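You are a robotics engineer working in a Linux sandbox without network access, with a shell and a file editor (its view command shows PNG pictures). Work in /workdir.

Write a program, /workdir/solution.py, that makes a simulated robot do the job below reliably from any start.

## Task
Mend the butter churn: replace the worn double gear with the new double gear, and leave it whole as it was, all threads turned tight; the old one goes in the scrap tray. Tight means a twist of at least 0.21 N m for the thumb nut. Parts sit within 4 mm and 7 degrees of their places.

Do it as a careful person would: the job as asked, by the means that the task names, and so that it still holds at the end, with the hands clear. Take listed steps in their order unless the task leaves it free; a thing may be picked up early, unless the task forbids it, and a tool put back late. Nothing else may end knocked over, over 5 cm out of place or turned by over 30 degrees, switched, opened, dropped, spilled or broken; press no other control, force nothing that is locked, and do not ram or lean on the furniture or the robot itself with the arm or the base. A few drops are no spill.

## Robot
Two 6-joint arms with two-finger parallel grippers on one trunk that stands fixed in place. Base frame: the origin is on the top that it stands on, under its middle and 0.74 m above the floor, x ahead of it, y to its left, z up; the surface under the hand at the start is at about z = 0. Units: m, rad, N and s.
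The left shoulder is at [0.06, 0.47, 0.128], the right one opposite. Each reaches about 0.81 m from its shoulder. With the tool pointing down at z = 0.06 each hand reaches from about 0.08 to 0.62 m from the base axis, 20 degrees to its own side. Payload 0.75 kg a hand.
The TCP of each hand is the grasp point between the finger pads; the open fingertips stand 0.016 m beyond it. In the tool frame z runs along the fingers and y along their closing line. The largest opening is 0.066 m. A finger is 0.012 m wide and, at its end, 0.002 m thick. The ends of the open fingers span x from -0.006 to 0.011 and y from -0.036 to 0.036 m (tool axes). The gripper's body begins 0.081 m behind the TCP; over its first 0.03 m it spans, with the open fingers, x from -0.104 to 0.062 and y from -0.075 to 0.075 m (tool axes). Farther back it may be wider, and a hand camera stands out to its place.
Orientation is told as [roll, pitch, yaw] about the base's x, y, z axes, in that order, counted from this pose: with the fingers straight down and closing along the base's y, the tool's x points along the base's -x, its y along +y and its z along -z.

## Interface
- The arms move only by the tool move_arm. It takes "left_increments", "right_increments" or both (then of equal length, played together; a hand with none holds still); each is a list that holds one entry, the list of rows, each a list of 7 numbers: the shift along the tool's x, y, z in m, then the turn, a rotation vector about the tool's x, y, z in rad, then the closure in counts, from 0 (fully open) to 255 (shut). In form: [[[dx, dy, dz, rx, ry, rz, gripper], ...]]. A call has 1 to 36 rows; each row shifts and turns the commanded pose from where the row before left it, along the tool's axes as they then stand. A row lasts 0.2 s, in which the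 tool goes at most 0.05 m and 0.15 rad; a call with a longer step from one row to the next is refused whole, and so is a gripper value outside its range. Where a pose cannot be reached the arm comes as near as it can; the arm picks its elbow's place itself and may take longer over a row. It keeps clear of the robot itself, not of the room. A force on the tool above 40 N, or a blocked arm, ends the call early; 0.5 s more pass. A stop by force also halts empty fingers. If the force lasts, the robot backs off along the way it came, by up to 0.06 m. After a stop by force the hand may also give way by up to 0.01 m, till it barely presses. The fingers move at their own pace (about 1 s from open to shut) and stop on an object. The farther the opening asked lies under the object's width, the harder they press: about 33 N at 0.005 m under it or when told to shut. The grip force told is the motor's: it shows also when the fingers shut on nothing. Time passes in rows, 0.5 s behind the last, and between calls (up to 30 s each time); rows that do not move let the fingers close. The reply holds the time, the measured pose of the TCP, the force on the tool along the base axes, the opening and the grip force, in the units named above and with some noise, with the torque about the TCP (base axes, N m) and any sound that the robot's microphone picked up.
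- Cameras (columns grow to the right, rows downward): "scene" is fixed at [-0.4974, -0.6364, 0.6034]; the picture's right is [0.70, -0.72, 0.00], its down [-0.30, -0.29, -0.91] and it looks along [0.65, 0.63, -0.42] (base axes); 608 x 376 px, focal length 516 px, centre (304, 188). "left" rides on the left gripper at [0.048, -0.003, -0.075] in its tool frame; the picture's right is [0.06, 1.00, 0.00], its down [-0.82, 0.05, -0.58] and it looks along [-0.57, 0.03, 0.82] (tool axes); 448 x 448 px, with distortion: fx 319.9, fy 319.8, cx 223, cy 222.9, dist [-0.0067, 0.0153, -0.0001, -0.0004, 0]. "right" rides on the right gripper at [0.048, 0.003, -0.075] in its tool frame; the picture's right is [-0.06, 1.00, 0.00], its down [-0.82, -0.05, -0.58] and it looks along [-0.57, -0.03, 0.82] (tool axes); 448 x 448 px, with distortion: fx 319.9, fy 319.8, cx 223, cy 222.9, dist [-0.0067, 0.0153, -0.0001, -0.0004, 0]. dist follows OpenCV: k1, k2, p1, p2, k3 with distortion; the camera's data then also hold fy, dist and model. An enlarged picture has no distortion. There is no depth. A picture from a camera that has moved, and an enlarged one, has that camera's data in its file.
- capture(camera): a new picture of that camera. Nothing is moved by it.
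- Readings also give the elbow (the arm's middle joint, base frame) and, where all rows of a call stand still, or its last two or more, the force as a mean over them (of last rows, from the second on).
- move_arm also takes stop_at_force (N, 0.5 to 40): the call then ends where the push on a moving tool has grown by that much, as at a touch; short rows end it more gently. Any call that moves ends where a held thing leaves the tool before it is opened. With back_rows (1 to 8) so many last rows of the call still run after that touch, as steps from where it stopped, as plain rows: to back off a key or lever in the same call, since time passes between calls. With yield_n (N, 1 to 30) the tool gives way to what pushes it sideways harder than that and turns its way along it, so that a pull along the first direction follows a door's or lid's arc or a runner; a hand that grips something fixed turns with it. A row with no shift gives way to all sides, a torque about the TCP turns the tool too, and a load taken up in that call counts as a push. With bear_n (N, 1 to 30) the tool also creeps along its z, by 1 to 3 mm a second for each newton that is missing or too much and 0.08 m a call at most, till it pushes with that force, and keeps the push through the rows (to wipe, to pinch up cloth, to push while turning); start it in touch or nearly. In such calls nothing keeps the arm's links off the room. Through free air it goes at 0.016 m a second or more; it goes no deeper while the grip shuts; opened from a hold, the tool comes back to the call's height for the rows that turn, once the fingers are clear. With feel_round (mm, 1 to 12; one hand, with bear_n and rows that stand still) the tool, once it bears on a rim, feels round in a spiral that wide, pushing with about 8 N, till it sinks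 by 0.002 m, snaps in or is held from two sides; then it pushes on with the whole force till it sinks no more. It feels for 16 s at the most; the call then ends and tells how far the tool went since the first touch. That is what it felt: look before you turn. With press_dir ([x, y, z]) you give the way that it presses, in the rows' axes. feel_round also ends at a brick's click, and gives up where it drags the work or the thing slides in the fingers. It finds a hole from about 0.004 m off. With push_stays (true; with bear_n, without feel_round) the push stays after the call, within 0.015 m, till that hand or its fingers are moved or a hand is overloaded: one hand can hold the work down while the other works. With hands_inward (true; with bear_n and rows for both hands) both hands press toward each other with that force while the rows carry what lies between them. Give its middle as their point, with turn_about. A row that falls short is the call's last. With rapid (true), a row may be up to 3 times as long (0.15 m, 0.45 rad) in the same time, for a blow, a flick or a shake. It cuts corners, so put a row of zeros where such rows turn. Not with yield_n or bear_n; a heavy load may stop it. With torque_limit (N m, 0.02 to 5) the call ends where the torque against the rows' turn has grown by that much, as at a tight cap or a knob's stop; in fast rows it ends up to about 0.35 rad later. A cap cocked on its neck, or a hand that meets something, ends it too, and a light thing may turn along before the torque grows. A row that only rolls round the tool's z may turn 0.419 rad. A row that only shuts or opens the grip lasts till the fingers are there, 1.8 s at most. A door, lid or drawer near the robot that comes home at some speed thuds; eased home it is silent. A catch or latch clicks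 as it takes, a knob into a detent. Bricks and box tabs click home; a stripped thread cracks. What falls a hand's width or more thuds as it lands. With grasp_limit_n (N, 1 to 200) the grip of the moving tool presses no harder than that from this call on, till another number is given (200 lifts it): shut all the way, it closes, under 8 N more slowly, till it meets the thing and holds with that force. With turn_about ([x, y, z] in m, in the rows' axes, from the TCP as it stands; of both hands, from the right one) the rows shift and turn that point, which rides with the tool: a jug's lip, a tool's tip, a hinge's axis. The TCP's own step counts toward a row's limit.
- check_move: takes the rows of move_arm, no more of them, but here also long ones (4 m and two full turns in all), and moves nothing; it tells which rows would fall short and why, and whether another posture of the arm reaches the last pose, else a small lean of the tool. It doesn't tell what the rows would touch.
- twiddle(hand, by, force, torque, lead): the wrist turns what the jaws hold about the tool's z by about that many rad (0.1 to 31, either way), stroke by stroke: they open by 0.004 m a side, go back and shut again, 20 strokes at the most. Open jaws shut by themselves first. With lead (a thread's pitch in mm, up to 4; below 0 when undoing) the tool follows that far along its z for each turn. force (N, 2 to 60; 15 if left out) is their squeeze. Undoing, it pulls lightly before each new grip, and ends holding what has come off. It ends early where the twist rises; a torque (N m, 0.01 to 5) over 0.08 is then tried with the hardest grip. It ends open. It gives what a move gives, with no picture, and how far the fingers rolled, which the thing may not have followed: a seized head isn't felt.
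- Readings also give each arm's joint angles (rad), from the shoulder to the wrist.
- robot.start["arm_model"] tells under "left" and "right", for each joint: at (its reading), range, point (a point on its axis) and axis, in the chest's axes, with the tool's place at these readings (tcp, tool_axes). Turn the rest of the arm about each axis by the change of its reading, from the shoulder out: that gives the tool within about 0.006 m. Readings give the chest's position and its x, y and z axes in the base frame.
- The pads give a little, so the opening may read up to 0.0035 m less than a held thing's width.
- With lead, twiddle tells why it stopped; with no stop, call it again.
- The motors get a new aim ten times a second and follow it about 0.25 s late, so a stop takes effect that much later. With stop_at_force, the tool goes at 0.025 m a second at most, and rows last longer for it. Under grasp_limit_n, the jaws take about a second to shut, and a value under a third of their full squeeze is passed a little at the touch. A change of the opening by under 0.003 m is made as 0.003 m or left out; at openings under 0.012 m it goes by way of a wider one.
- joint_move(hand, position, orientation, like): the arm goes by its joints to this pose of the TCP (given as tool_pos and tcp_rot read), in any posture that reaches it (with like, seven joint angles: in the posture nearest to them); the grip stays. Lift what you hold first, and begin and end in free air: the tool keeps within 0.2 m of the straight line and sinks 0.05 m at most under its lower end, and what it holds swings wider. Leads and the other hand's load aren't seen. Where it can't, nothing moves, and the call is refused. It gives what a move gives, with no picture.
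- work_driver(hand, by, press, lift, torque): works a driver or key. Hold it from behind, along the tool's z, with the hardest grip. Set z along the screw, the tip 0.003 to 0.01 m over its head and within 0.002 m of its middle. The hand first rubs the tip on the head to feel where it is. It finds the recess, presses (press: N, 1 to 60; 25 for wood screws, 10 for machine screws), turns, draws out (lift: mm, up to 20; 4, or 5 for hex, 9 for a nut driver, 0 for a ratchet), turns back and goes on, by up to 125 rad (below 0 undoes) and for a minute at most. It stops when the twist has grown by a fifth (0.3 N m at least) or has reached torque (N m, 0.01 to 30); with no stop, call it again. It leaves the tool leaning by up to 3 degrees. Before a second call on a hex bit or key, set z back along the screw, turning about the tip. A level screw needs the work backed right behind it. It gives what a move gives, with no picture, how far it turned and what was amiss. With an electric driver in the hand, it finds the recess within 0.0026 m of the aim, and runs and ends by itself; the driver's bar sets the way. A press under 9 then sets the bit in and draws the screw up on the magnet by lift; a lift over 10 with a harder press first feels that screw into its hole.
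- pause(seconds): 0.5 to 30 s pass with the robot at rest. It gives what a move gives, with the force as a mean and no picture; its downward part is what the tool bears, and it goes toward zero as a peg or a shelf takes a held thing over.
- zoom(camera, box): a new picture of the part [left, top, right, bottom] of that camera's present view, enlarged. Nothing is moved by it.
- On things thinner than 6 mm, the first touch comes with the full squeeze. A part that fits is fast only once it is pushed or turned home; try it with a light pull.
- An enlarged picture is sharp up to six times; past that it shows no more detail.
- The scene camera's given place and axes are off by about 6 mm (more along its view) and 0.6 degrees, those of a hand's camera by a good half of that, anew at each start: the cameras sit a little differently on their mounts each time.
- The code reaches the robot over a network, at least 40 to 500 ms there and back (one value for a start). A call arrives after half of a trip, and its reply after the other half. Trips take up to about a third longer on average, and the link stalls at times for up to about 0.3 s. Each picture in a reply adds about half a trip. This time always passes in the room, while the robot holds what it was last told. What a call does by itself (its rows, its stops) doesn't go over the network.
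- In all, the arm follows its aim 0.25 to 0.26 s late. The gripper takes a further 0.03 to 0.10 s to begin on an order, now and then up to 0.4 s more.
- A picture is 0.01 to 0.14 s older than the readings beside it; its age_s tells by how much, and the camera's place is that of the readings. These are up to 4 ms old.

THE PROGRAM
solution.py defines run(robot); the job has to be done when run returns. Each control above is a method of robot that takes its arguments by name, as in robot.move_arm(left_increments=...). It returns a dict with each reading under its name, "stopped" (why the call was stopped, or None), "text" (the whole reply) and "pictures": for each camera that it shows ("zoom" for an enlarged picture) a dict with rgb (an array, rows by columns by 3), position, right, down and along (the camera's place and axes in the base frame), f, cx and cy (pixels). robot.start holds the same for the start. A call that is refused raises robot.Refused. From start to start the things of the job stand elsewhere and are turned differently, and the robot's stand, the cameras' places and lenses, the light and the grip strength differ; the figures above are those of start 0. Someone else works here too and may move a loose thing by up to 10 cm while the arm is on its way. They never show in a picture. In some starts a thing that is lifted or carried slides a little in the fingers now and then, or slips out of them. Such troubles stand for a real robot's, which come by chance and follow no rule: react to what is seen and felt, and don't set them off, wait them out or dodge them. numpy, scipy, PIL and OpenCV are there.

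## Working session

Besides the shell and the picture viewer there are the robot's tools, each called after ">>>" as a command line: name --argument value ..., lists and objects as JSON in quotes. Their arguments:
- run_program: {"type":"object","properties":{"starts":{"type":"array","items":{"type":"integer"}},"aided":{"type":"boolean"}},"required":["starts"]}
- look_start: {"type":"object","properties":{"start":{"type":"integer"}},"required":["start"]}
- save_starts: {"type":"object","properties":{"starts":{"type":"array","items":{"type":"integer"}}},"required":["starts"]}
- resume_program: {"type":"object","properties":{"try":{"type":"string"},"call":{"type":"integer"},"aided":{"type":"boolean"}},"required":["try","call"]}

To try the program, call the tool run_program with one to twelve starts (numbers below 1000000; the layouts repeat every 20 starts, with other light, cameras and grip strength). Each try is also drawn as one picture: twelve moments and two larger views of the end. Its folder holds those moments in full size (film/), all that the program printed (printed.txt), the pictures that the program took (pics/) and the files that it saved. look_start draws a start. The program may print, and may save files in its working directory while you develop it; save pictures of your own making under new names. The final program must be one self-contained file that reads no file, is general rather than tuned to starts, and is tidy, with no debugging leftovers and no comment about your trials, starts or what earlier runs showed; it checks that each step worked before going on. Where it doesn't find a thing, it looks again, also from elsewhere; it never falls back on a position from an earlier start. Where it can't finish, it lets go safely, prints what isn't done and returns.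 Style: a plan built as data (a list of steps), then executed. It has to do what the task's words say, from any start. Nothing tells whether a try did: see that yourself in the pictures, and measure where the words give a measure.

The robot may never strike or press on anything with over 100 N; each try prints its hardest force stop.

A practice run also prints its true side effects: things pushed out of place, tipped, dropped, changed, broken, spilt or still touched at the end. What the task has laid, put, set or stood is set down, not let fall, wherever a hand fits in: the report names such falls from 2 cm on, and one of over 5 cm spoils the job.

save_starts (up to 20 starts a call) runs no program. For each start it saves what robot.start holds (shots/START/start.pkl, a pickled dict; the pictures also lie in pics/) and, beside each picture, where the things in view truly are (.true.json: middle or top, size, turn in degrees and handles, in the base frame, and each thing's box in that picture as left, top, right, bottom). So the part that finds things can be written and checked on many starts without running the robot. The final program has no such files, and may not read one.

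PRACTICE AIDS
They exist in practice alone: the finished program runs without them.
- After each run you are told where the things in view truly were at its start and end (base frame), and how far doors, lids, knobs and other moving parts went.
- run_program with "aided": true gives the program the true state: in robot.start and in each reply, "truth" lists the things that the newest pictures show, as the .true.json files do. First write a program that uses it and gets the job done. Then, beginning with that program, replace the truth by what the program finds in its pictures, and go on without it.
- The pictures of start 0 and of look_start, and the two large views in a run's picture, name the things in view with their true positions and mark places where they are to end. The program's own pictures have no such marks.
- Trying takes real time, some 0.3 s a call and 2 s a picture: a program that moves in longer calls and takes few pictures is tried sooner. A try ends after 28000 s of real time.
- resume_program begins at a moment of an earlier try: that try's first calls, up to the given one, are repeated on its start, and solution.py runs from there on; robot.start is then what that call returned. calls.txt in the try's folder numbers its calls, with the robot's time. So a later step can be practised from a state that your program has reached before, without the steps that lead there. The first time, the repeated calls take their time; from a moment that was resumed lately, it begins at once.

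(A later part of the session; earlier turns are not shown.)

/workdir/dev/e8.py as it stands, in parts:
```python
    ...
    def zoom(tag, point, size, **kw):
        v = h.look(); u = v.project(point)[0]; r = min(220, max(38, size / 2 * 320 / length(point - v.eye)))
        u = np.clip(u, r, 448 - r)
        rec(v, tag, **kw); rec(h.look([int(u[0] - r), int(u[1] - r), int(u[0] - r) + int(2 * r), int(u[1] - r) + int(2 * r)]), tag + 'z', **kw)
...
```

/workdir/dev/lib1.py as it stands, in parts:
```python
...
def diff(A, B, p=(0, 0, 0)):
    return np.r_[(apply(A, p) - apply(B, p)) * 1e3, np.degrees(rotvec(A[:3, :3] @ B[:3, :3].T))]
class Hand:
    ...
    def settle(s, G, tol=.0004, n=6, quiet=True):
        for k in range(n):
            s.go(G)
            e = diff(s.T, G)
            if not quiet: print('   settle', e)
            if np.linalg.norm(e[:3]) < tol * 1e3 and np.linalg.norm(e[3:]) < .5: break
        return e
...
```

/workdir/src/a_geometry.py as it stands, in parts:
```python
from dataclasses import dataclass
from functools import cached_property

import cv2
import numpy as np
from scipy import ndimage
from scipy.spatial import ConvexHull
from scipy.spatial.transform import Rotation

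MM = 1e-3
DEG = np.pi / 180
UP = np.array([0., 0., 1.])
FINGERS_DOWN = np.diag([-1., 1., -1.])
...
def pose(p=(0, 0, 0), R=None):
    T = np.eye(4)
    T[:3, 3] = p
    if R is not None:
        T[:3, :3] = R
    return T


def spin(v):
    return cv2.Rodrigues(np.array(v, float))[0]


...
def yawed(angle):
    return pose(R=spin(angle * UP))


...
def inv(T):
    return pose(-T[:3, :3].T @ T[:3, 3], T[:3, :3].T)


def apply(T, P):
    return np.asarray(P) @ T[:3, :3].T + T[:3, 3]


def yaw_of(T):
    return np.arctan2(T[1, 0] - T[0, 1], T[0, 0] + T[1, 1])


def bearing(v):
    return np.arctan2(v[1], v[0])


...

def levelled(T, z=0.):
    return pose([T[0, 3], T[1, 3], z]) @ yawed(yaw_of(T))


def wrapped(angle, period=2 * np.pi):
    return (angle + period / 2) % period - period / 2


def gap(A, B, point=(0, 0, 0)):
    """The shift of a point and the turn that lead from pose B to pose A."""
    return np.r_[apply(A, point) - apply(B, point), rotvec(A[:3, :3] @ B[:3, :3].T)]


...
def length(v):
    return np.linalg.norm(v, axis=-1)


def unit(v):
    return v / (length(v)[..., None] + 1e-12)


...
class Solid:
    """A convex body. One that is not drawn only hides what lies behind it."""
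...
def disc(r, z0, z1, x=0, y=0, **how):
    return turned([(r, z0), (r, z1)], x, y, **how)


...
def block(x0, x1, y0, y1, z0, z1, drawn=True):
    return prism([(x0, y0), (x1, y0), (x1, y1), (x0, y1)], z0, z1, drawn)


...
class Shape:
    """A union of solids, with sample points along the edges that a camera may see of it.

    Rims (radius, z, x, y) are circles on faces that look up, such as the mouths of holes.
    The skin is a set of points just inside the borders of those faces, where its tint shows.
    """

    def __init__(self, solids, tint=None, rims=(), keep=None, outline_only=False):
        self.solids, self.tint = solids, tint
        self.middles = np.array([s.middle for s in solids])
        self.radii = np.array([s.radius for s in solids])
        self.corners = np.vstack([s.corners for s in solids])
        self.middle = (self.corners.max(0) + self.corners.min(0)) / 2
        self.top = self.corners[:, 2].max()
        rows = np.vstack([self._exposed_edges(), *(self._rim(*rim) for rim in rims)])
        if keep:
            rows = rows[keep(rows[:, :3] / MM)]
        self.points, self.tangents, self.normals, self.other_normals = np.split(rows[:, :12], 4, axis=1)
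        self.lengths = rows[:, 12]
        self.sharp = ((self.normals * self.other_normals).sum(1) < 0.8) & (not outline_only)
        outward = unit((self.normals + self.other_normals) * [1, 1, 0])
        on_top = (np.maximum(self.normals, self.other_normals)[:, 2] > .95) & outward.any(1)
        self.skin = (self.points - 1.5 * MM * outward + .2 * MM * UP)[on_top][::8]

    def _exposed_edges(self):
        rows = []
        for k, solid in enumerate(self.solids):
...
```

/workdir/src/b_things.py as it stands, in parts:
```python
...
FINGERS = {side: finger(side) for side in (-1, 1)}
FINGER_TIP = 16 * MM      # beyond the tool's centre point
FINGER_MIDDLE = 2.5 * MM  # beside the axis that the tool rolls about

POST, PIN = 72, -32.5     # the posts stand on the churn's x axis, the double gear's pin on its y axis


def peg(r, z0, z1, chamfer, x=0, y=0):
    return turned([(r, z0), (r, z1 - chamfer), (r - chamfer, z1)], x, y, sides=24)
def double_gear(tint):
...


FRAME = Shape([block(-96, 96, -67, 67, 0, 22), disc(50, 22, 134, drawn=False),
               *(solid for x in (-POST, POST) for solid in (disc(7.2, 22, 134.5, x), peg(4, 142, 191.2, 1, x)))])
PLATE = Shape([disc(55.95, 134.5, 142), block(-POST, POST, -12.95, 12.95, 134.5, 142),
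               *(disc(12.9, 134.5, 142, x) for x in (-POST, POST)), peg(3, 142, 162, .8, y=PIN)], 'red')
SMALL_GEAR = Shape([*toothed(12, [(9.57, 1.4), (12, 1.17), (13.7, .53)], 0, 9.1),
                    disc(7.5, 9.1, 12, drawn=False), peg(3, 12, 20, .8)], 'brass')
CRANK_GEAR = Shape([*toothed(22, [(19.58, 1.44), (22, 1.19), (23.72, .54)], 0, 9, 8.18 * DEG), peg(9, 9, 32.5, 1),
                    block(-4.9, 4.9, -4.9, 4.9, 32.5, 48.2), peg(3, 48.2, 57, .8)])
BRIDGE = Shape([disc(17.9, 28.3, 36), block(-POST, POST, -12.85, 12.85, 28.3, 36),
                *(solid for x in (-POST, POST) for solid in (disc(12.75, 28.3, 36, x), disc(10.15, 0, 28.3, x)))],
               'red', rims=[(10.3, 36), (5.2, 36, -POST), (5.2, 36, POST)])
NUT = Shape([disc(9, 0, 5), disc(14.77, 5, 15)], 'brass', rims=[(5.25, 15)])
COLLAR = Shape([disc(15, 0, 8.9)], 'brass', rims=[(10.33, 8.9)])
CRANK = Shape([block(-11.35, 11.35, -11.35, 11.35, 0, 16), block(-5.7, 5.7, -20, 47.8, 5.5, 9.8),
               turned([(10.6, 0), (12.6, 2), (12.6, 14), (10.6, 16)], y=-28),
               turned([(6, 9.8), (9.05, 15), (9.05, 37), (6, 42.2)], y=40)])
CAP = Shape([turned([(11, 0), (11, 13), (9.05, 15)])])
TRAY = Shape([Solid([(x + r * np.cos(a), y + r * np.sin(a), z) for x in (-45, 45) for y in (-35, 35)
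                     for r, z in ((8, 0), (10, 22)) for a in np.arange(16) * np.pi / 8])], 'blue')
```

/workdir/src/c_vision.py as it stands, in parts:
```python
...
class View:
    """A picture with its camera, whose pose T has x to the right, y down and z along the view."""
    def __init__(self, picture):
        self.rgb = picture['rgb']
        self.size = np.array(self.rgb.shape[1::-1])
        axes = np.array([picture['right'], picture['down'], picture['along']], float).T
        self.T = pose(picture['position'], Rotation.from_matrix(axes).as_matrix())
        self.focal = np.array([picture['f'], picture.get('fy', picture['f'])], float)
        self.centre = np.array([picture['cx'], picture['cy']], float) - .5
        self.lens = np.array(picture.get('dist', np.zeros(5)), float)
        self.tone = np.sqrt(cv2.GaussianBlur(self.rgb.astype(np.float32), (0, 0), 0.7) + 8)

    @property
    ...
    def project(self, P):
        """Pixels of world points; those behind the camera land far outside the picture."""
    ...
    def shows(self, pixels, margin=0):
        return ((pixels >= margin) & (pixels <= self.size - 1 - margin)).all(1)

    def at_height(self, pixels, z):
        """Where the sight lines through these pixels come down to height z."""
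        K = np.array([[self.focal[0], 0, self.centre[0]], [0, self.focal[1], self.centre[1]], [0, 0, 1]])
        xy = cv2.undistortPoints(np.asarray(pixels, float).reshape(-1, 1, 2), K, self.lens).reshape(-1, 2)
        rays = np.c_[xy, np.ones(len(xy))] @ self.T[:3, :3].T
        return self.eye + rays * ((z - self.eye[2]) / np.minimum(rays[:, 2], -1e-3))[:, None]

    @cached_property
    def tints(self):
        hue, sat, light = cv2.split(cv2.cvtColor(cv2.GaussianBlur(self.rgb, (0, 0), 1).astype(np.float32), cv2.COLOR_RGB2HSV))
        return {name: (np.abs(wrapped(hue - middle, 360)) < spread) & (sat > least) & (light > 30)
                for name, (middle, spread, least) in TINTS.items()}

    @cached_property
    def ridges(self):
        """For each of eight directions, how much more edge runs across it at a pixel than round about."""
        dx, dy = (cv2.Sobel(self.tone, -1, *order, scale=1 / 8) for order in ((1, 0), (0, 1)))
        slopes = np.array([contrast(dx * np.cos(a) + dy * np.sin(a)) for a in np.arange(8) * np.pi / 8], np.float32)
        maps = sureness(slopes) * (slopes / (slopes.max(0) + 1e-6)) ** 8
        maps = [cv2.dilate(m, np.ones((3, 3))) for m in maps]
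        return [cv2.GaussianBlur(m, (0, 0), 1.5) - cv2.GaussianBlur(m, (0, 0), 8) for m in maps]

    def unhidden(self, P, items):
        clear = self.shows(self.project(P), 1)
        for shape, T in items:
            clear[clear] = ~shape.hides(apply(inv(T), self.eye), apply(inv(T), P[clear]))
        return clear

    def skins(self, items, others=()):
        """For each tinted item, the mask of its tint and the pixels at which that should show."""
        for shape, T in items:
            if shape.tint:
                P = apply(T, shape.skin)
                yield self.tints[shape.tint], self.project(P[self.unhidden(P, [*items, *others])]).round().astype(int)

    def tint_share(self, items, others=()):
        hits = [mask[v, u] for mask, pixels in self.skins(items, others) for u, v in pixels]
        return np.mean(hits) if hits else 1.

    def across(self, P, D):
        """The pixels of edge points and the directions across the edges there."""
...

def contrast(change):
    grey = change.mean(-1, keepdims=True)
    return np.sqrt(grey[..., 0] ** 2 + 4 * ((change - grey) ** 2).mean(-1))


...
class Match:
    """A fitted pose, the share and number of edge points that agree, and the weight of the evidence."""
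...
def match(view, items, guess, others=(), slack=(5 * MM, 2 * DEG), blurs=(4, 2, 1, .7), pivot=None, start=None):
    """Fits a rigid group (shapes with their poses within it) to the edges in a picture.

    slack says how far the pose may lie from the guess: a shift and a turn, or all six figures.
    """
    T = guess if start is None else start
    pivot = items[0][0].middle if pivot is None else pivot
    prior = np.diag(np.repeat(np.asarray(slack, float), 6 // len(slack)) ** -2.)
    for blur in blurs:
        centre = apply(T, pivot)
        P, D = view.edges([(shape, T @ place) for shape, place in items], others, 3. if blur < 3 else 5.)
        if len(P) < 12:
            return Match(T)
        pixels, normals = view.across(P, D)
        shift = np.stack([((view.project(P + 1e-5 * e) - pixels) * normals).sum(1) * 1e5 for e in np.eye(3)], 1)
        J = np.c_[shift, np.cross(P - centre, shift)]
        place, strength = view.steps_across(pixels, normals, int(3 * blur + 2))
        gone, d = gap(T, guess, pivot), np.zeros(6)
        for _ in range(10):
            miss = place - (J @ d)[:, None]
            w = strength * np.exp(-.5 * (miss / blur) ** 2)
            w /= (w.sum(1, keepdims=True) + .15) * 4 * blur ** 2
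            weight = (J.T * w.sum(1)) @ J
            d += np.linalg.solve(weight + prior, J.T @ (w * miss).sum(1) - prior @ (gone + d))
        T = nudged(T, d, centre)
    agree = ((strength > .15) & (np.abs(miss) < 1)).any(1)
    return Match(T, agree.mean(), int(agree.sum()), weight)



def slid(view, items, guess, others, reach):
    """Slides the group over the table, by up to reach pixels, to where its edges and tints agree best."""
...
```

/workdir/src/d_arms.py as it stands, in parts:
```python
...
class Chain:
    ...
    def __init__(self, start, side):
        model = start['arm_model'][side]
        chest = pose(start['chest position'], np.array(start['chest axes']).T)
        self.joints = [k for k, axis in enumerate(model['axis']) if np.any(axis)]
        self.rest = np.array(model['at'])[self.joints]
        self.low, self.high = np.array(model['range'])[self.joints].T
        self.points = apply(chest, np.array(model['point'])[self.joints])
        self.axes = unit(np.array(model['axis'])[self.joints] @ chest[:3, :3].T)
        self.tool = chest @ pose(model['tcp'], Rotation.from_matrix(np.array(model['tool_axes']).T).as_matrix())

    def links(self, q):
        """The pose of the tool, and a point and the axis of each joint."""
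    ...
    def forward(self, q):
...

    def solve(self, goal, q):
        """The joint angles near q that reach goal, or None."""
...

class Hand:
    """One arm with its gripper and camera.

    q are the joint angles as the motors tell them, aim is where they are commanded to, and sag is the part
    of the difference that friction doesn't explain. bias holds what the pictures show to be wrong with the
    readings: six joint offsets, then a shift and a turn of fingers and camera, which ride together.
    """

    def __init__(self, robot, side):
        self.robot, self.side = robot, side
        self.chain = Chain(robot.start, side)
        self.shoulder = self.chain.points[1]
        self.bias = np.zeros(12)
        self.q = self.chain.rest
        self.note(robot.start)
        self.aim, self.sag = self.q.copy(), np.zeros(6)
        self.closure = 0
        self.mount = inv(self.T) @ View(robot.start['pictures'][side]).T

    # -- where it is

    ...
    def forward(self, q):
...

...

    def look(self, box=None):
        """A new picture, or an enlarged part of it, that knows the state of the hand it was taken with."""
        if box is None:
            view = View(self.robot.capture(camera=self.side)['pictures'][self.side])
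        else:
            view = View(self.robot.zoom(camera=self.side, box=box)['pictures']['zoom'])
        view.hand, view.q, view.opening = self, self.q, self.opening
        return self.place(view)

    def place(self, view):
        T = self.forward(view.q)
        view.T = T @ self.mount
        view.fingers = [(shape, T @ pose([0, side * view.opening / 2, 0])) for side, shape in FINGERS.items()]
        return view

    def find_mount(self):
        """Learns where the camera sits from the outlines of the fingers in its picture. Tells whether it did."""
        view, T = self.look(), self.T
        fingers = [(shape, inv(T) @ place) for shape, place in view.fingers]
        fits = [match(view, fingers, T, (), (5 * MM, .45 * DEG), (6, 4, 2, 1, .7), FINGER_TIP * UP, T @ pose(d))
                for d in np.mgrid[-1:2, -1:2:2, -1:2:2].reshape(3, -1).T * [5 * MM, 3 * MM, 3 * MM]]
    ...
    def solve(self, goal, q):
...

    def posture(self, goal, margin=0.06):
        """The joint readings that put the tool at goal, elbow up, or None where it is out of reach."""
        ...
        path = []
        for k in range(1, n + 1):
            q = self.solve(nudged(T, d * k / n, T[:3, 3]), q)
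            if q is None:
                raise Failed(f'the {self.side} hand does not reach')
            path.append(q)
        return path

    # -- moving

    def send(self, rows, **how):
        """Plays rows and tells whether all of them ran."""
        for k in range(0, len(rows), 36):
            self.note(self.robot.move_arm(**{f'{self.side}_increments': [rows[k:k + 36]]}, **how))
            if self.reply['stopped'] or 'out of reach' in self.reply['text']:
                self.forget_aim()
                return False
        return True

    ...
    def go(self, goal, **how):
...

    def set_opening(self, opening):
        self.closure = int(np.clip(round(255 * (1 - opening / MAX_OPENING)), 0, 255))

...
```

View /workdir/pics/a.png

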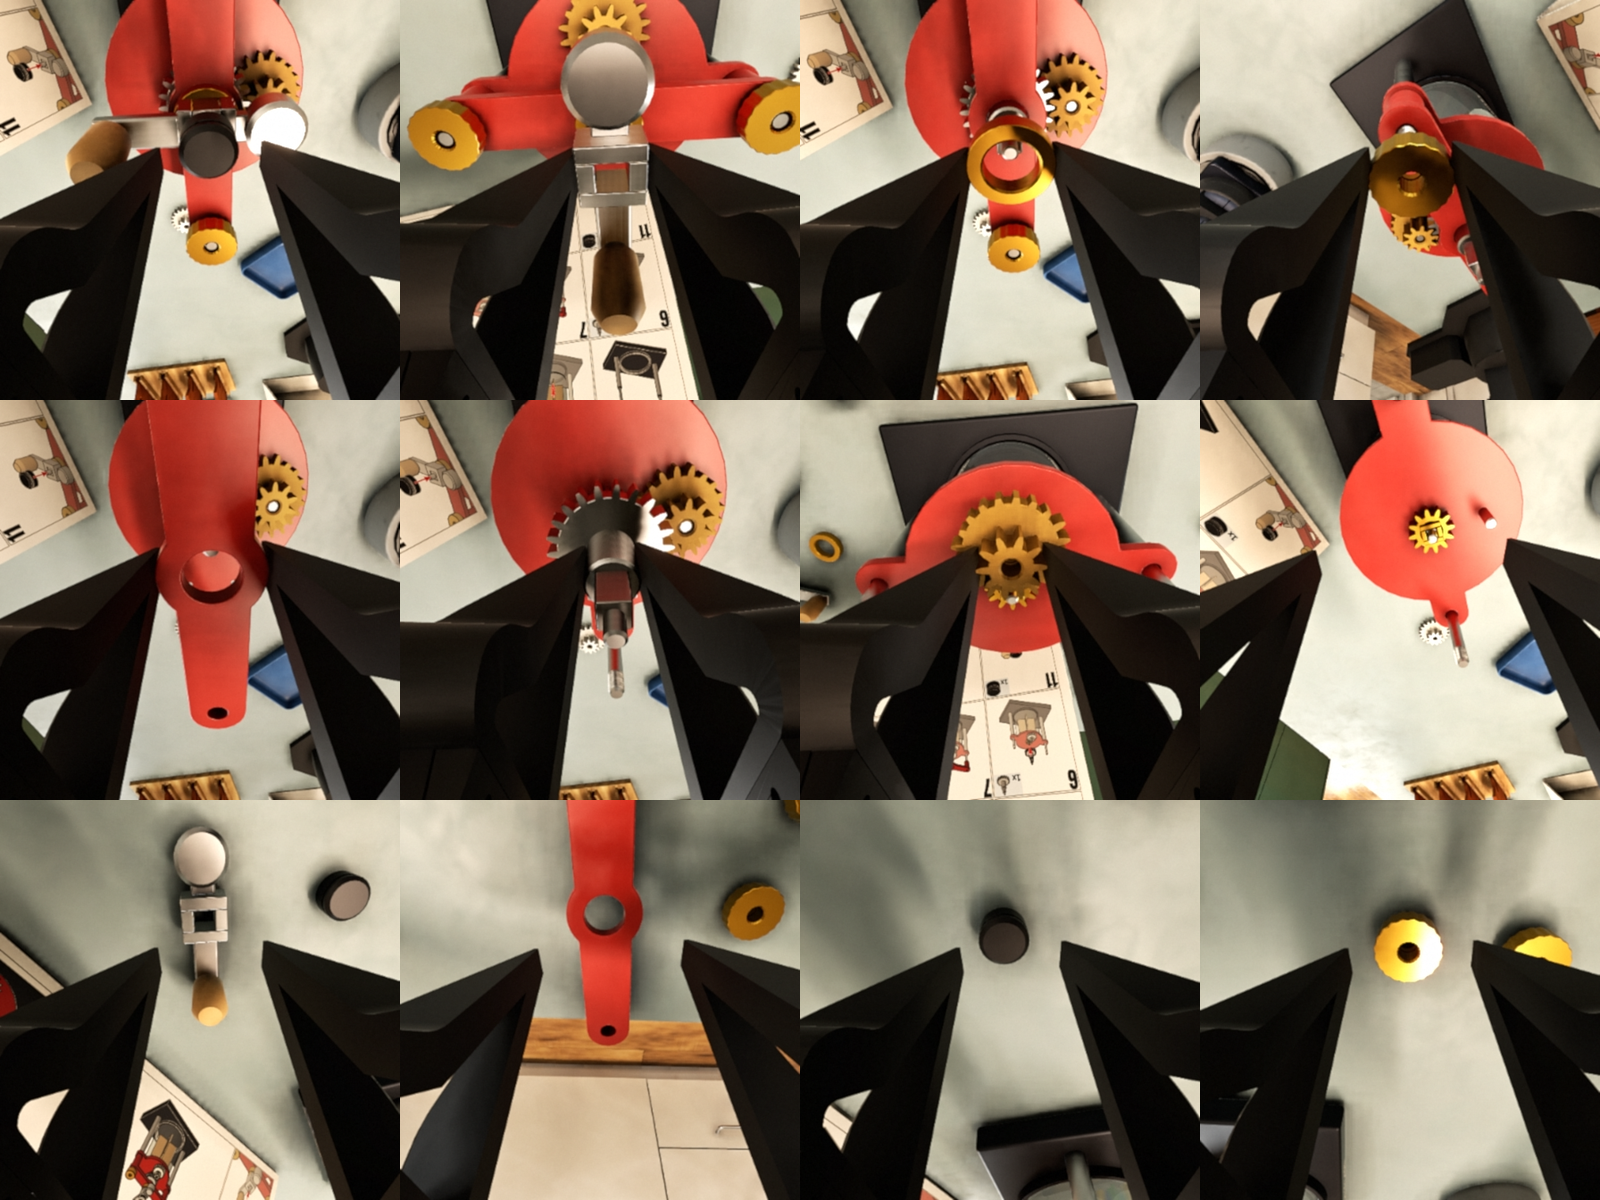

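```bash
cd /workdir && cp -r src /workdir/dev/src_ctx2 && python3 - <<'EOF'
import re
p='src/a_geometry.py'; s=open(p).read()
s=s.replace('''from dataclasses import dataclass
from functools import cached_property

import cv2
import numpy as np
from scipy import ndimage
from scipy.spatial import ConvexHull
''','''from copy import copy
from dataclasses import dataclass
from functools import cached_property
from itertools import chain, product

import cv2
import numpy as np
from scipy import ndimage
from scipy.spatial import ConvexHull, cKDTree
''')
s=s.replace('''def levelled(T, z=0.):
    return pose([T[0, 3], T[1, 3], z]) @ yawed(yaw_of(T))
''','''def levelled(T, z=0.):
    return pose([T[0, 3], T[1, 3], z]) @ yawed(yaw_of(T))


def righted(T, pivot):
    """The pose without its tilt, turned about a point of its own."""
    return pose(apply(T, pivot)) @ yawed(yaw_of(T)) @ pose(-pivot)
''')
s=s.replace('''        self.skin = (self.points - 1.5 * MM * outward + .2 * MM * UP)[on_top][::8]
''','''        self.skin = (self.points - 1.5 * MM * outward + .2 * MM * UP)[on_top][::8]
        dots = np.vstack([self.corners, self.points])
        self.dots = dots[np.unique((dots / (7 * MM)).round(), axis=0, return_index=True)[1]]
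''')
s=s.replace('''    The skin is a set of points just inside the borders of those faces, where its tint shows.
''','''    The skin is a set of points just inside the borders of those faces, where its tint shows,
    and the dots are a thin choice of edge points for telling distances.
''')
open(p,'w').write(s)

p='src/b_things.py'; s=open(p).read()
s=s.replace('''FINGER_MIDDLE = 2.5 * MM  # beside the axis that the tool rolls about
''','''FINGER_MIDDLE = 2.5 * MM  # beside the axis that the tool rolls about
GRIPPER = Shape([block(-104, 62, -75, 75, -130, -81), block(30, 70, -25, 25, -100, -62)])
TRUNK = Shape([disc(50, 0, 45), Solid([(x + 20 * np.cos(a), 20 * np.sin(a), z) for x, z in ((0, 45), (-180, 650))
                                       for a in np.arange(8) * np.pi / 4])])
ARM_BASE = Shape([disc(110, 0, 30), disc(70, 30, 150)])
''')
s+='''

@dataclass(eq=False)
class Thing:
    """Something whose shape is known. It looks the same after a turn by its period, or after any turn if that is 0.

    It is on another thing, in a hand or, where on is None, on the table; place is its pose there, if known.
    """
    name: str
    shape: Shape
    period: float = 360 * DEG
    on: object = None
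    place: np.ndarray = None

    @property
    def T(self):
        return self.place if self.on is None else self.on.T @ self.place

    @property
    def item(self):
        return self.shape, self.T

    def put(self, T, on):
        self.on, self.place = on, T if on is None else inv(on.T) @ T


class Part(Thing):
    """A part that is handled; its figures are given in mm and degrees.

    seat: where its foot belongs in the churn.  tips: how high over its foot the fingertips take it.
    width: the opening that is read then.  free, snug: how high over its seat it is clear of the churn,
    and from where on it fits closely.  yaws: the ways to take it.  play: how far it is turned to and fro
    where it sticks.  follows, ratio: the thing whose turn it has to match, and by how much.
    """

    def __init__(self, name, shape, period, seat, tips, width, free, snug, yaws, play=0, follows=None, ratio=0):
        super().__init__(name, shape, period * DEG)
        self.seat, self.tips, self.width = pose(np.array(seat) * MM), tips * MM, width * MM
        self.free, self.snug, self.play, self.follows, self.ratio = free * MM, snug * MM, play * DEG, follows, ratio
        beside = FINGER_MIDDLE * (.4 if shape is NUT else 1)
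        self.grips = [yawed(yaw * DEG) @ pose((self.tips + FINGER_TIP) * UP, FINGERS_DOWN) @ pose([-beside, 0, 0])
                      for yaw in yaws]
        self.opening = self.width + 14 * MM


def things_of_the_job():
    """All things by name, with the churn whole and nothing found yet."""
    any_way, by_teeth = range(0, 360, 30), range(0, 360, 36)
    gear = (36, (0, PIN, 142), 14, 22.2, 27, 20, by_teeth, 10, 'small gear', -12 / 20)
    churn = Thing('churn', FRAME)
    fitted = [
        Thing('plate', PLATE, place=pose()),
        Thing('small gear', SMALL_GEAR, 30 * DEG, place=pose(142 * MM * UP)),
        Part('worn gear', double_gear('brass'), *gear),
        Part('crank gear', CRANK_GEAR, 180, (0, 0, 154), 18, 16.9, 17, 10, any_way, 9, 'new gear', -10 / 22),
        Part('bridge', BRIDGE, 180, (0, 0, 142), 26, 35.3, 56, 49.5, (0, 180), 1),
        Part('first nut', NUT, 0, (-POST, 0, 178), 6.5, 28.6, 20, 13.5, any_way),
        Part('second nut', NUT, 0, (POST, 0, 178), 6.5, 28.6, 20, 13.5, any_way),
        Part('collar', COLLAR, 0, (0, 0, 178), 2.5, 28.9, 39, 9, any_way),
        Part('crank', CRANK, 360, (0, 0, 187), 3, 22.4, 30, 15.5, (90, 270), 5, 'crank gear', 1),
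        Part('cap', CAP, 0, (0, 0, 203), 4, 21.1, 15, 8, (60, 90, 120, 240, 270, 300))]
    for thing in fitted:
        thing.on, thing.place = churn, getattr(thing, 'seat', thing.place)
    loose = [Part('new gear', double_gear(None), *gear), Thing('scrap tray', TRAY, 180 * DEG)]
    return {thing.name: thing for thing in (churn, *fitted, *loose)}
'''
open(p,'w').write(s)

p='src/c_vision.py'; s=open(p).read()
s=s.replace('''        self.tone = np.sqrt(cv2.GaussianBlur(self.rgb.astype(np.float32), (0, 0), 0.7) + 8)
''','''        self.tone = np.sqrt(self.blurred(0.7) + 8)
        self.balance = np.ones(3, np.float32)

    def blurred(self, sigma):
        return cv2.GaussianBlur(self.rgb.astype(np.float32), (0, 0), sigma)
''')
s=s.replace('''        hue, sat, light = cv2.split(cv2.cvtColor(cv2.GaussianBlur(self.rgb, (0, 0), 1).astype(np.float32), cv2.COLOR_RGB2HSV))
''','''        hue, sat, light = cv2.split(cv2.cvtColor(self.blurred(1) * self.balance, cv2.COLOR_RGB2HSV))
''')
s=s.replace('''    @cached_property
    def ridges(self):''','''    @cached_property
    def patches(self):
        """The masks of the large patches of plain colour."""
        light = np.log(self.blurred(1.2) + 12)
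        slope = np.hypot(*map(contrast, slopes_of(light)))
        plain = ndimage.binary_opening((slope < .016) & (light.mean(-1) > 4), np.ones((5, 5)))
        labels, _ = ndimage.label(plain)
        return [labels == k for k in np.flatnonzero(np.bincount(labels.flat) > 9000) if k]

    @property
    def bare(self):
        """Where the table shows, with nothing on it."""
        grey = [mask for mask in self.patches if np.ptp(np.log(np.median(self.rgb[mask], 0) * self.balance)) < .15]
        return np.any([np.zeros(self.rgb.shape[:2], bool), *grey], axis=0)

    def cover(self, items, margin):
        """The part of the picture that items take up, widened by so many pixels."""
        mask = np.zeros(self.rgb.shape[:2], np.uint8)
        for shape, T in items:
            for solid in shape.solids:
                P = apply(T, solid.corners)
                fill(mask, self.project(P[(P - self.eye) @ self.T[:3, 2] > .02]))
        return ndimage.distance_transform_edt(mask == 0) <= margin if mask.any() else mask > 0

    @cached_property
    def ridges(self):''')
s=s.replace('''        dx, dy = (cv2.Sobel(self.tone, -1, *order, scale=1 / 8) for order in ((1, 0), (0, 1)))
''','''        dx, dy = slopes_of(self.tone)
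''')
s=s.replace('''def contrast(change):''','''def fill(mask, corners):
    if len(corners):
        cv2.fillConvexPoly(mask, cv2.convexHull(corners.round().astype(np.int32)), 1)


def slopes_of(image):
    return [cv2.Sobel(image, -1, *order, scale=1 / 8) for order in ((1, 0), (0, 1))]


def contrast(change):''')
s=s.replace('''    return Match(T, agree.mean(), int(agree.sum()), weight)



''','''    return Match(T, agree.mean(), int(agree.sum()), weight)


''')
open(p,'w').write(s)

p='src/d_arms.py'; s=open(p).read()
s=s.replace('''        self.tool = chest @ pose(model['tcp'], Rotation.from_matrix(np.array(model['tool_axes']).T).as_matrix())
''','''        self.tool = chest @ pose(model['tcp'], Rotation.from_matrix(np.array(model['tool_axes']).T).as_matrix())
        self.span = length(np.diff(self.points[[1, 2, 4]], axis=0)).sum()   # from shoulder to wrist
''')
s=s.replace('''        self.mount = inv(self.T) @ View(robot.start['pictures'][side]).T
''','''        self.mount = inv(self.T) @ View(robot.start['pictures'][side]).T
        self.balance = np.ones(3, np.float32)
''')
s=s.replace('''    def look(self, box=None):
        """A new picture, or an enlarged part of it, that knows the state of the hand it was taken with."""
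        if box is None:
            view = View(self.robot.capture(camera=self.side)['pictures'][self.side])
        else:
            view = View(self.robot.zoom(camera=self.side, box=box)['pictures']['zoom'])
        view.hand, view.q, view.opening = self, self.q, self.opening
        return self.place(view)

    def place(self, view):
        T = self.forward(view.q)
        view.T = T @ self.mount
        view.fingers = [(shape, T @ pose([0, side * view.opening / 2, 0])) for side, shape in FINGERS.items()]
        return view

    def find_mount(self):
        """Learns where the camera sits from the outlines of the fingers in its picture. Tells whether it did."""
        view, T = self.look(), self.T
        fingers = [(shape, inv(T) @ place) for shape, place in view.fingers]
''','''    def look(self):
        """A new picture, which knows the state of the hand that it was taken with."""
        view = View(self.robot.capture(camera=self.side)['pictures'][self.side])
        view.hand, view.q, view.opening = self, self.q, self.opening
        return self.place(view)

    def place(self, view):
        """Brings a picture up to date with what has been learnt about the hand."""
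        T = self.forward(view.q)
        view.T, view.balance = T @ self.mount, self.balance
        view.fingers = [(shape, T @ place) for shape, place in fingers_at(view.opening)]
        return view

    def find_balance(self, views):
        """Learns the camera's colour cast from the table, the largest plain patch in its pictures."""
        colours = [view.rgb[max(view.patches, key=np.sum)] for view in views if view.patches]
        if colours:
            colour = np.median(np.vstack(colours), 0)
            self.balance = (colour.mean() / colour).astype(np.float32)

    def find_mount(self, view):
        """Learns where the camera sits from the outlines of the fingers in a picture. Tells whether it did."""
        fingers, T = fingers_at(view.opening), self.forward(view.q)
''')
s=s.replace('''class Hand:
''','''def fingers_at(opening):
    return [(shape, pose([0, side * opening / 2, 0])) for side, shape in FINGERS.items()]


class Hand:
''')
s=s.replace('''    # -- moving
''','''    def ascent(self, q, height):
        """Postures from q straight up to that height, drawn in toward the shoulder where the arm is too short."""
        T, path = self.forward(q), []
        wrist = self.chain.links(q + self.bias[:6])[1][4] - self.shoulder
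        out = wrist * [1, 1, 0]
        for rise in np.arange(height - T[2, 3], 0, -.025)[::-1]:
            reach = np.sqrt(max(.975 * self.chain.span, length(wrist)) ** 2 - (wrist[2] + rise) ** 2)
            q = self.solve(pose(rise * UP - unit(out) * max(0, length(out) - reach)) @ T, q)
            if q is None or np.any((q < self.chain.low) | (q > self.chain.high)):
                break
            path.append(q)
        return path

    def route(self, q, height):
        """Postures that lead up to that height, across, and down to posture q."""
        up, down = [self.q, *self.ascent(self.q, height)], [q, *self.ascent(q, height)]
        count = 2 + int(np.abs(down[-1] - up[-1]).max() / .12)
        return up[1:] + list(np.linspace(up[-1], down[-1], count)[1:-1]) + down[::-1]

    def vantages(self, point, distance, turn=0., lean=0.):
        """Postures in which the camera looks at a point, first from above and then from nearer the shoulder."""
        R = spin((bearing(point - self.shoulder) + turn) * UP) @ FINGERS_DOWN
        sight = unit(R @ self.mount[:3, :3] @ [0, -.25, 1])
        eye = point - distance * sight
        for back in np.arange(lean, .5, .03):
            there = eye + back * unit((self.shoulder - point) * [1, 1, 0])
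            axis = np.cross(sight, unit(point - there))
            aimed = spin(unit(axis) * np.arcsin(length(axis))) @ R
            q = self.posture(pose(there - aimed @ self.mount[:3, 3], aimed))
            if q is not None:
                yield q

    # -- moving
''')
s=s.replace('''            if self.reply['stopped'] or 'out of reach' in self.reply['text']:''','''            if self.reply['stopped'] or any(words in self.reply['text'] for words in ('out of reach', 'short by')):''')
s=s.replace('''    def set_opening(self, opening):''','''    def settle(self, goal, tolerance):
        """Edges toward goal till the tool is within tolerance of it sideways."""
        for _ in range(4):
            miss = gap(goal, self.T)
            if length(miss[:3] * [1, 1, .4]) < tolerance:
                return
            self.go(goal, step=.005)

    def set_opening(self, opening):''')
open(p,'w').write(s)
EOF
cat > src/e_room.py <<'EOF'

# ---------------------------------------------------------------- the room

CELL = 10 * MM
TALLEST = 0.28   # what stands on the table unrecognised is taken to be this high
ROOMY = 25 * MM  # more clearance than this is of no further use


class Room:
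    """A map of the table: where it has been seen to be bare, and where something else stands."""

    CORNER, SIZE = np.array([-.3, -.8, 0]), np.array([100, 160, 1])

    def __init__(self, hands):
        self.cells = self.CORNER + CELL * np.moveaxis(np.indices(self.SIZE), 0, -1)[:, :, 0]
        self.body = [(TRUNK, pose()), *((ARM_BASE, pose(hand.shoulder * [1, 1, 0])) for hand in hands)]
        self.bare = np.zeros(self.SIZE[:2], bool)
        self.table, self.strange = self.bare.copy(), self.bare.copy()

    def index(self, P):
        """The row and column of the cell under each point."""
        return np.clip(((P - self.CORNER) / CELL).round().astype(int), 0, self.SIZE - 1)[..., :2]

    def at(self, layer, P):
        return layer[tuple(np.moveaxis(self.index(P), -1, 0))]

    def footprint(self, outlines, margin):
        mask = np.zeros(self.SIZE[:2], np.uint8)
        for P in outlines:
            fill(mask, self.index(P)[:, ::-1])
        return widened(mask > 0, margin)

    def chart(self, views, items):
        """Maps the table from pictures of it; items are the things on it that have been recognised."""
        for view in views:
            pixels = view.project(self.cells.reshape(-1, 3))
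            shown = view.shows(pixels)
            u, v = pixels[shown].round().astype(int).T
            self.bare.reshape(-1)[shown] |= view.bare[v, u]
        labels, _ = ndimage.label(self.bare)
        self.bare = labels == 1 + np.bincount(labels[labels > 0] - 1, minlength=1).argmax()
        self.table = self.footprint([self.cells[self.bare]], 0)
        feet = [apply(T, shape.corners[shape.corners[:, 2] < .05]) for shape, T in items + self.body]
        self.bare |= self.footprint(feet, 3 * CELL) & self.table
        labels, _ = ndimage.label(ndimage.binary_opening(self.table & ~self.bare, np.ones((3, 3))))
        large = (labels > 0) & (np.bincount(labels.flat)[labels] * CELL ** 2 > .008)
        self.strange = ~widened(~widened(large, .08), .08)

    def obstacles(self, items):
        """Points on all that a hand could run into."""
        rim = self.strange & ~ndimage.binary_erosion(self.strange)
        walls = [self.cells[rim] + z * UP for z in np.arange(0, TALLEST, .02)] + [self.cells[self.strange] + TALLEST * UP]
        return cKDTree(np.vstack([*walls, *(apply(T, shape.dots) for shape, T in items + self.body)]))

    def free(self, items):
        """How far each cell is from anything that isn't bare table."""
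        feet = [apply(T, shape.corners[shape.corners[:, 2] < .06]) for shape, T in items + self.body]
        return CELL * ndimage.distance_transform_edt(self.bare & ~self.strange & ~self.footprint(feet, 0))


def widened(mask, margin):
    return CELL * ndimage.distance_transform_edt(~mask) <= margin if mask.any() else mask


class Envelope:
    """Balls that stand for a hand with what it holds, to tell how far it stays from the obstacles."""

    def __init__(self, hand, obstacles, opening, load=()):
        self.hand, self.obstacles = hand, obstacles
        fingers = np.vstack([apply(T, np.vstack([shape.dots, shape.corners])) for shape, T in fingers_at(opening)])
        near = np.vstack([fingers, *(apply(T, shape.dots) for shape, T in load)])
        self.balls = np.vstack([np.c_[near, np.zeros(len(near))], np.c_[GRIPPER.dots[::3], np.full(len(GRIPPER.dots[::3]), .01)]])

    def clearance_of(self, P, radii):
        return min(ROOMY, (self.obstacles.query(P, distance_upper_bound=ROOMY + np.max(radii))[0] - radii).min())

    def of_tool(self, T):
        return self.clearance_of(apply(T, self.balls[:, :3]), self.balls[:, 3])

    def of_arm(self, q):
        """The clearance of the hand and of the links that lead to it."""
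        _, joints, _ = self.hand.chain.links(q + self.hand.bias[:6])
        links = np.vstack([np.linspace(joints[a], joints[b], 10) for a, b in ((1, 2), (2, 4), (4, 5))])
        links = links[length(links - self.hand.shoulder) > .15]
        return min(self.of_tool(self.hand.forward(q)), self.clearance_of(links, .04))
EOF
cat dev/e4.py; cat runs/007_start17/printed.txt 2>/dev/null | cut -c1-400 | head -30
```

```text
def run(robot):
    h = Hand(robot, 'right'); h.calibrate()
    t = truth(robot.start, 'churn frame')[0]
    C = pose([*t['centre'][:2], 0], rz(np.radians(t['yaw'])))
    sh = churn()
    h.go(at(C, [0, -50, 300], 110)); h.show('over')
    C = track(h, sh, C, (16, 12, 8, 6, 4, 2, 1))
    for k in range(1):
        print(h.settle(at(C, [72, 0, 235], 160), quiet=False))
        C = track(h, sh, C)
    h.grip(.046)
    print(h.settle(at(C, [72, 0, 215], 160), quiet=False))
    C = track(h, sh, C)
    print(h.settle(at(C, [72, 0, 198], 160), quiet=False))
    C = track(h, sh, C)
    print(h.settle(at(C, [72, 0, 198], 160), quiet=False))
    C = track(h, sh, C)
    print('GIVEN', h.given.tolist(), h.mount.tolist(), C.tolist())
    h.grip(0); h.show('grip')
    C = track(h, sh, C)
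    for k in range(2):
        h.take(robot.twiddle(hand='right', by=-6.28, force=30, lead=-1.25)); h.show('tw')
        print([(x['centre'], x['yaw']) for x in truth(h.r, 'thumb nut')])
        C = track(h, sh, C)
        print([(x['centre'], x['yaw']) for x in LOG[-1][1]['truth'] if x['name'] == 'thumb nut'])
    dump()
calib 0.9915611814345991 [ 3.05  2.    2.91 -0.22  0.25  0.21]
over t 3.0 p [  64.4 -247.8  300.7] F [-0.2  0.4  0. ] M [-0.02, -0.05, 0.0] w 66.0 gf 0.0  
  track  sc 0.77 change [  0.13 -10.98  -1.5   -1.5    1.09  -0.4 ] tool in obj [ -7.09 -50.51 301.12] [  0.3   -2.42 110.33]
   settle [ 0.15  1.77 -1.91 -0.76  0.34 -0.16]
   settle [ 0.05  0.17 -0.01  0.09  0.03  0.37]
[ 0.05  0.17 -0.01  0.09  0.03  0.37]
  track  sc 0.78 change [-0.77  7.13  1.12  1.05  0.87 -0.07] tool in obj [ 76.82  -1.55 235.34] [ -1.08   0.8  160.32]
   settle [ 0.14 -1.26  2.17  0.25 -0.47  0.14]
   settle [-0.16  0.14  0.47  0.27  0.16 -0.26]
   settle [-0.36  0.34 -0.23  0.1   0.16 -0.26]
   settle [-0.16  0.24 -0.33 -0.02  0.05  0.02]
   settle [ 0.14 -0.06 -0.53  0.04  0.05  0.25]
   settle [ 0.14 -0.06 -0.63  0.04  0.05  0.25]
[ 0.14 -0.06 -0.63  0.04  0.05  0.25]
  track  sc 0.77 change [ 0.22  0.5   0.6  -0.13 -0.06 -0.14] tool in obj [ 71.3    0.17 213.78] [ -0.11  -0.19 160.36]
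   settle [ 0.59 -1.81  1.68 -0.29  0.   -0.12]
   settle [ 0.49 -0.31  0.08  0.1  -0.12 -0.12]
   settle [ 0.39 -0.51 -0.72  0.05 -0.12 -0.12]
   settle [-0.51 -0.21 -0.92  0.05 -0.12 -0.12]
   settle [-0.51 -0.11 -1.12 -0.    0.11  0.39]
   settle [-0.41 -0.71 -2.32 -0.57  0.41  0.16]
[-0.41 -0.71 -2.32 -0.57  0.41  0.16]
  track  sc 0.76 change [ 0.66  0.11  0.16 -0.03 -0.03 -0.12] tool in obj [ 71.31  -1.06 195.73] [  0.28   0.48 160.2 ]
   settle [ 0.78 -1.08 -2.13 -0.54  0.45 -0.29]
   settle [-0.32 -0.48  0.17 -0.04  0.03  0.11]
   settle [-0.22 -0.38  0.47  0.02 -0.09  0.23]
   settle [ 0.18 -0.18  0.77  0.08 -0.09  0.  ]
   settle [ 0.38  0.32  0.87  0.25 -0.15 -0.11]
   settle [ 0.48  0.42  0.87  0.25 -0.15 -0.11]
[ 0.48  0.42  0.87  0.25 -0.15 -0.11]
```

```bash
cd /workdir && cat runs/007_start17/printed.txt | cut -c1-700 | sed -n 30,60p; cat runs/007_start17/calls.txt | tail -12 | cut -c1-200
```

```text
[ 0.48  0.42  0.87  0.25 -0.15 -0.11]
  track  sc 0.76 change [ 0.12  0.07 -0.38 -0.03  0.03 -0.03] tool in obj [ 70.58   0.55 199.42] [ -0.37  -0.37 159.91]
GIVEN [[-0.05899122246149917, -0.8162797943680631, -0.5746366965126141, 0.048562251096430975], [0.9982562606253763, -0.049456918380416826, -0.032225011195547035, 0.003139561762501575], [-0.0021151346856070623, -0.5755356726830623, 0.8177739392243535, -0.07339714517872364], [0.0, 0.0, 0.0, 1.0]] [[-0.05534349014175762, -0.8139036139908306, -0.5783580251294118, 0.04585047022773426], [0.9984662276445481, -0.044235385827416165, -0.03329298565711555, 0.0012733791456817022], [0.0015133909588892235, -0.579313505602419, 0.8151034117671458, -0.07610240969299754], [0.0, 0.0, 0.0, 1.0]] [[0.31322998125433726, 0.9490924066855451, 0.03332540195176724, 0.10636036700000598], [-0.9496772989101683, 0.3130401
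grip t 25.1 p [ 135.7 -301.   199.3] F [ 1.9 -1.6  0.2] M [0.1, 0.24, 0.01] w 28.5 gf 32.8  
  track  sc 0.76 change [-0.04 -0.09  0.02  0.01 -0.02  0.07] tool in obj [ 70.45   0.4  199.5 ] [ -0.33  -0.36 159.87]
tw t 61.4 p [ 135.5 -303.4  199.9] F [0.3 0.  0.2] M [0.02, 0.0, -0.01] w 44.2 gf 0.2  ['fingers rolled: -6.283', 'strokes: 4']
[([0.088, -0.162, 0.186], -71.0), ([0.136, -0.298, 0.187], -76.0)]
  track  sc 0.76 change [ 0.11  0.41  0.15 -0.13  0.02  0.03] tool in obj [ 73.1   -0.59 199.96] [ -0.33  -0.89 158.26]
[([0.088, -0.162, 0.186], -71.0), ([0.136, -0.298, 0.187], -76.0)]
tw t 98.3 p [ 135.8 -304.5  200.8] F [0.1 0.4 1. ] M [0.0, -0.01, 0.0] w 44.1 gf 0.1  ['fingers rolled: -6.283', 'strokes: 4']
[([0.088, -0.162, 0.186], -71.0), ([0.136, -0.298, 0.188], -78.0)]
  track  sc 0.72 change [-0.21 -0.09 -0.13 -0.06  0.04  0.15] tool in obj [ 74.16  -0.91 200.73] [ -0.54  -0.9  156.45]
[([0.088, -0.162, 0.186], -71.0), ([0.136, -0.298, 0.188], -78.0)]
23 20.4 s move_arm
24 21.2 s move_arm
25 22.1 s move_arm
26 22.9 s move_arm
27 23.7 s move_arm
28 23.8 s capture
29 25.1 s move_arm
30 25.2 s capture
31 61.4 s twiddle
32 61.5 s capture
33 98.3 s twiddle
34 98.4 s capture
```

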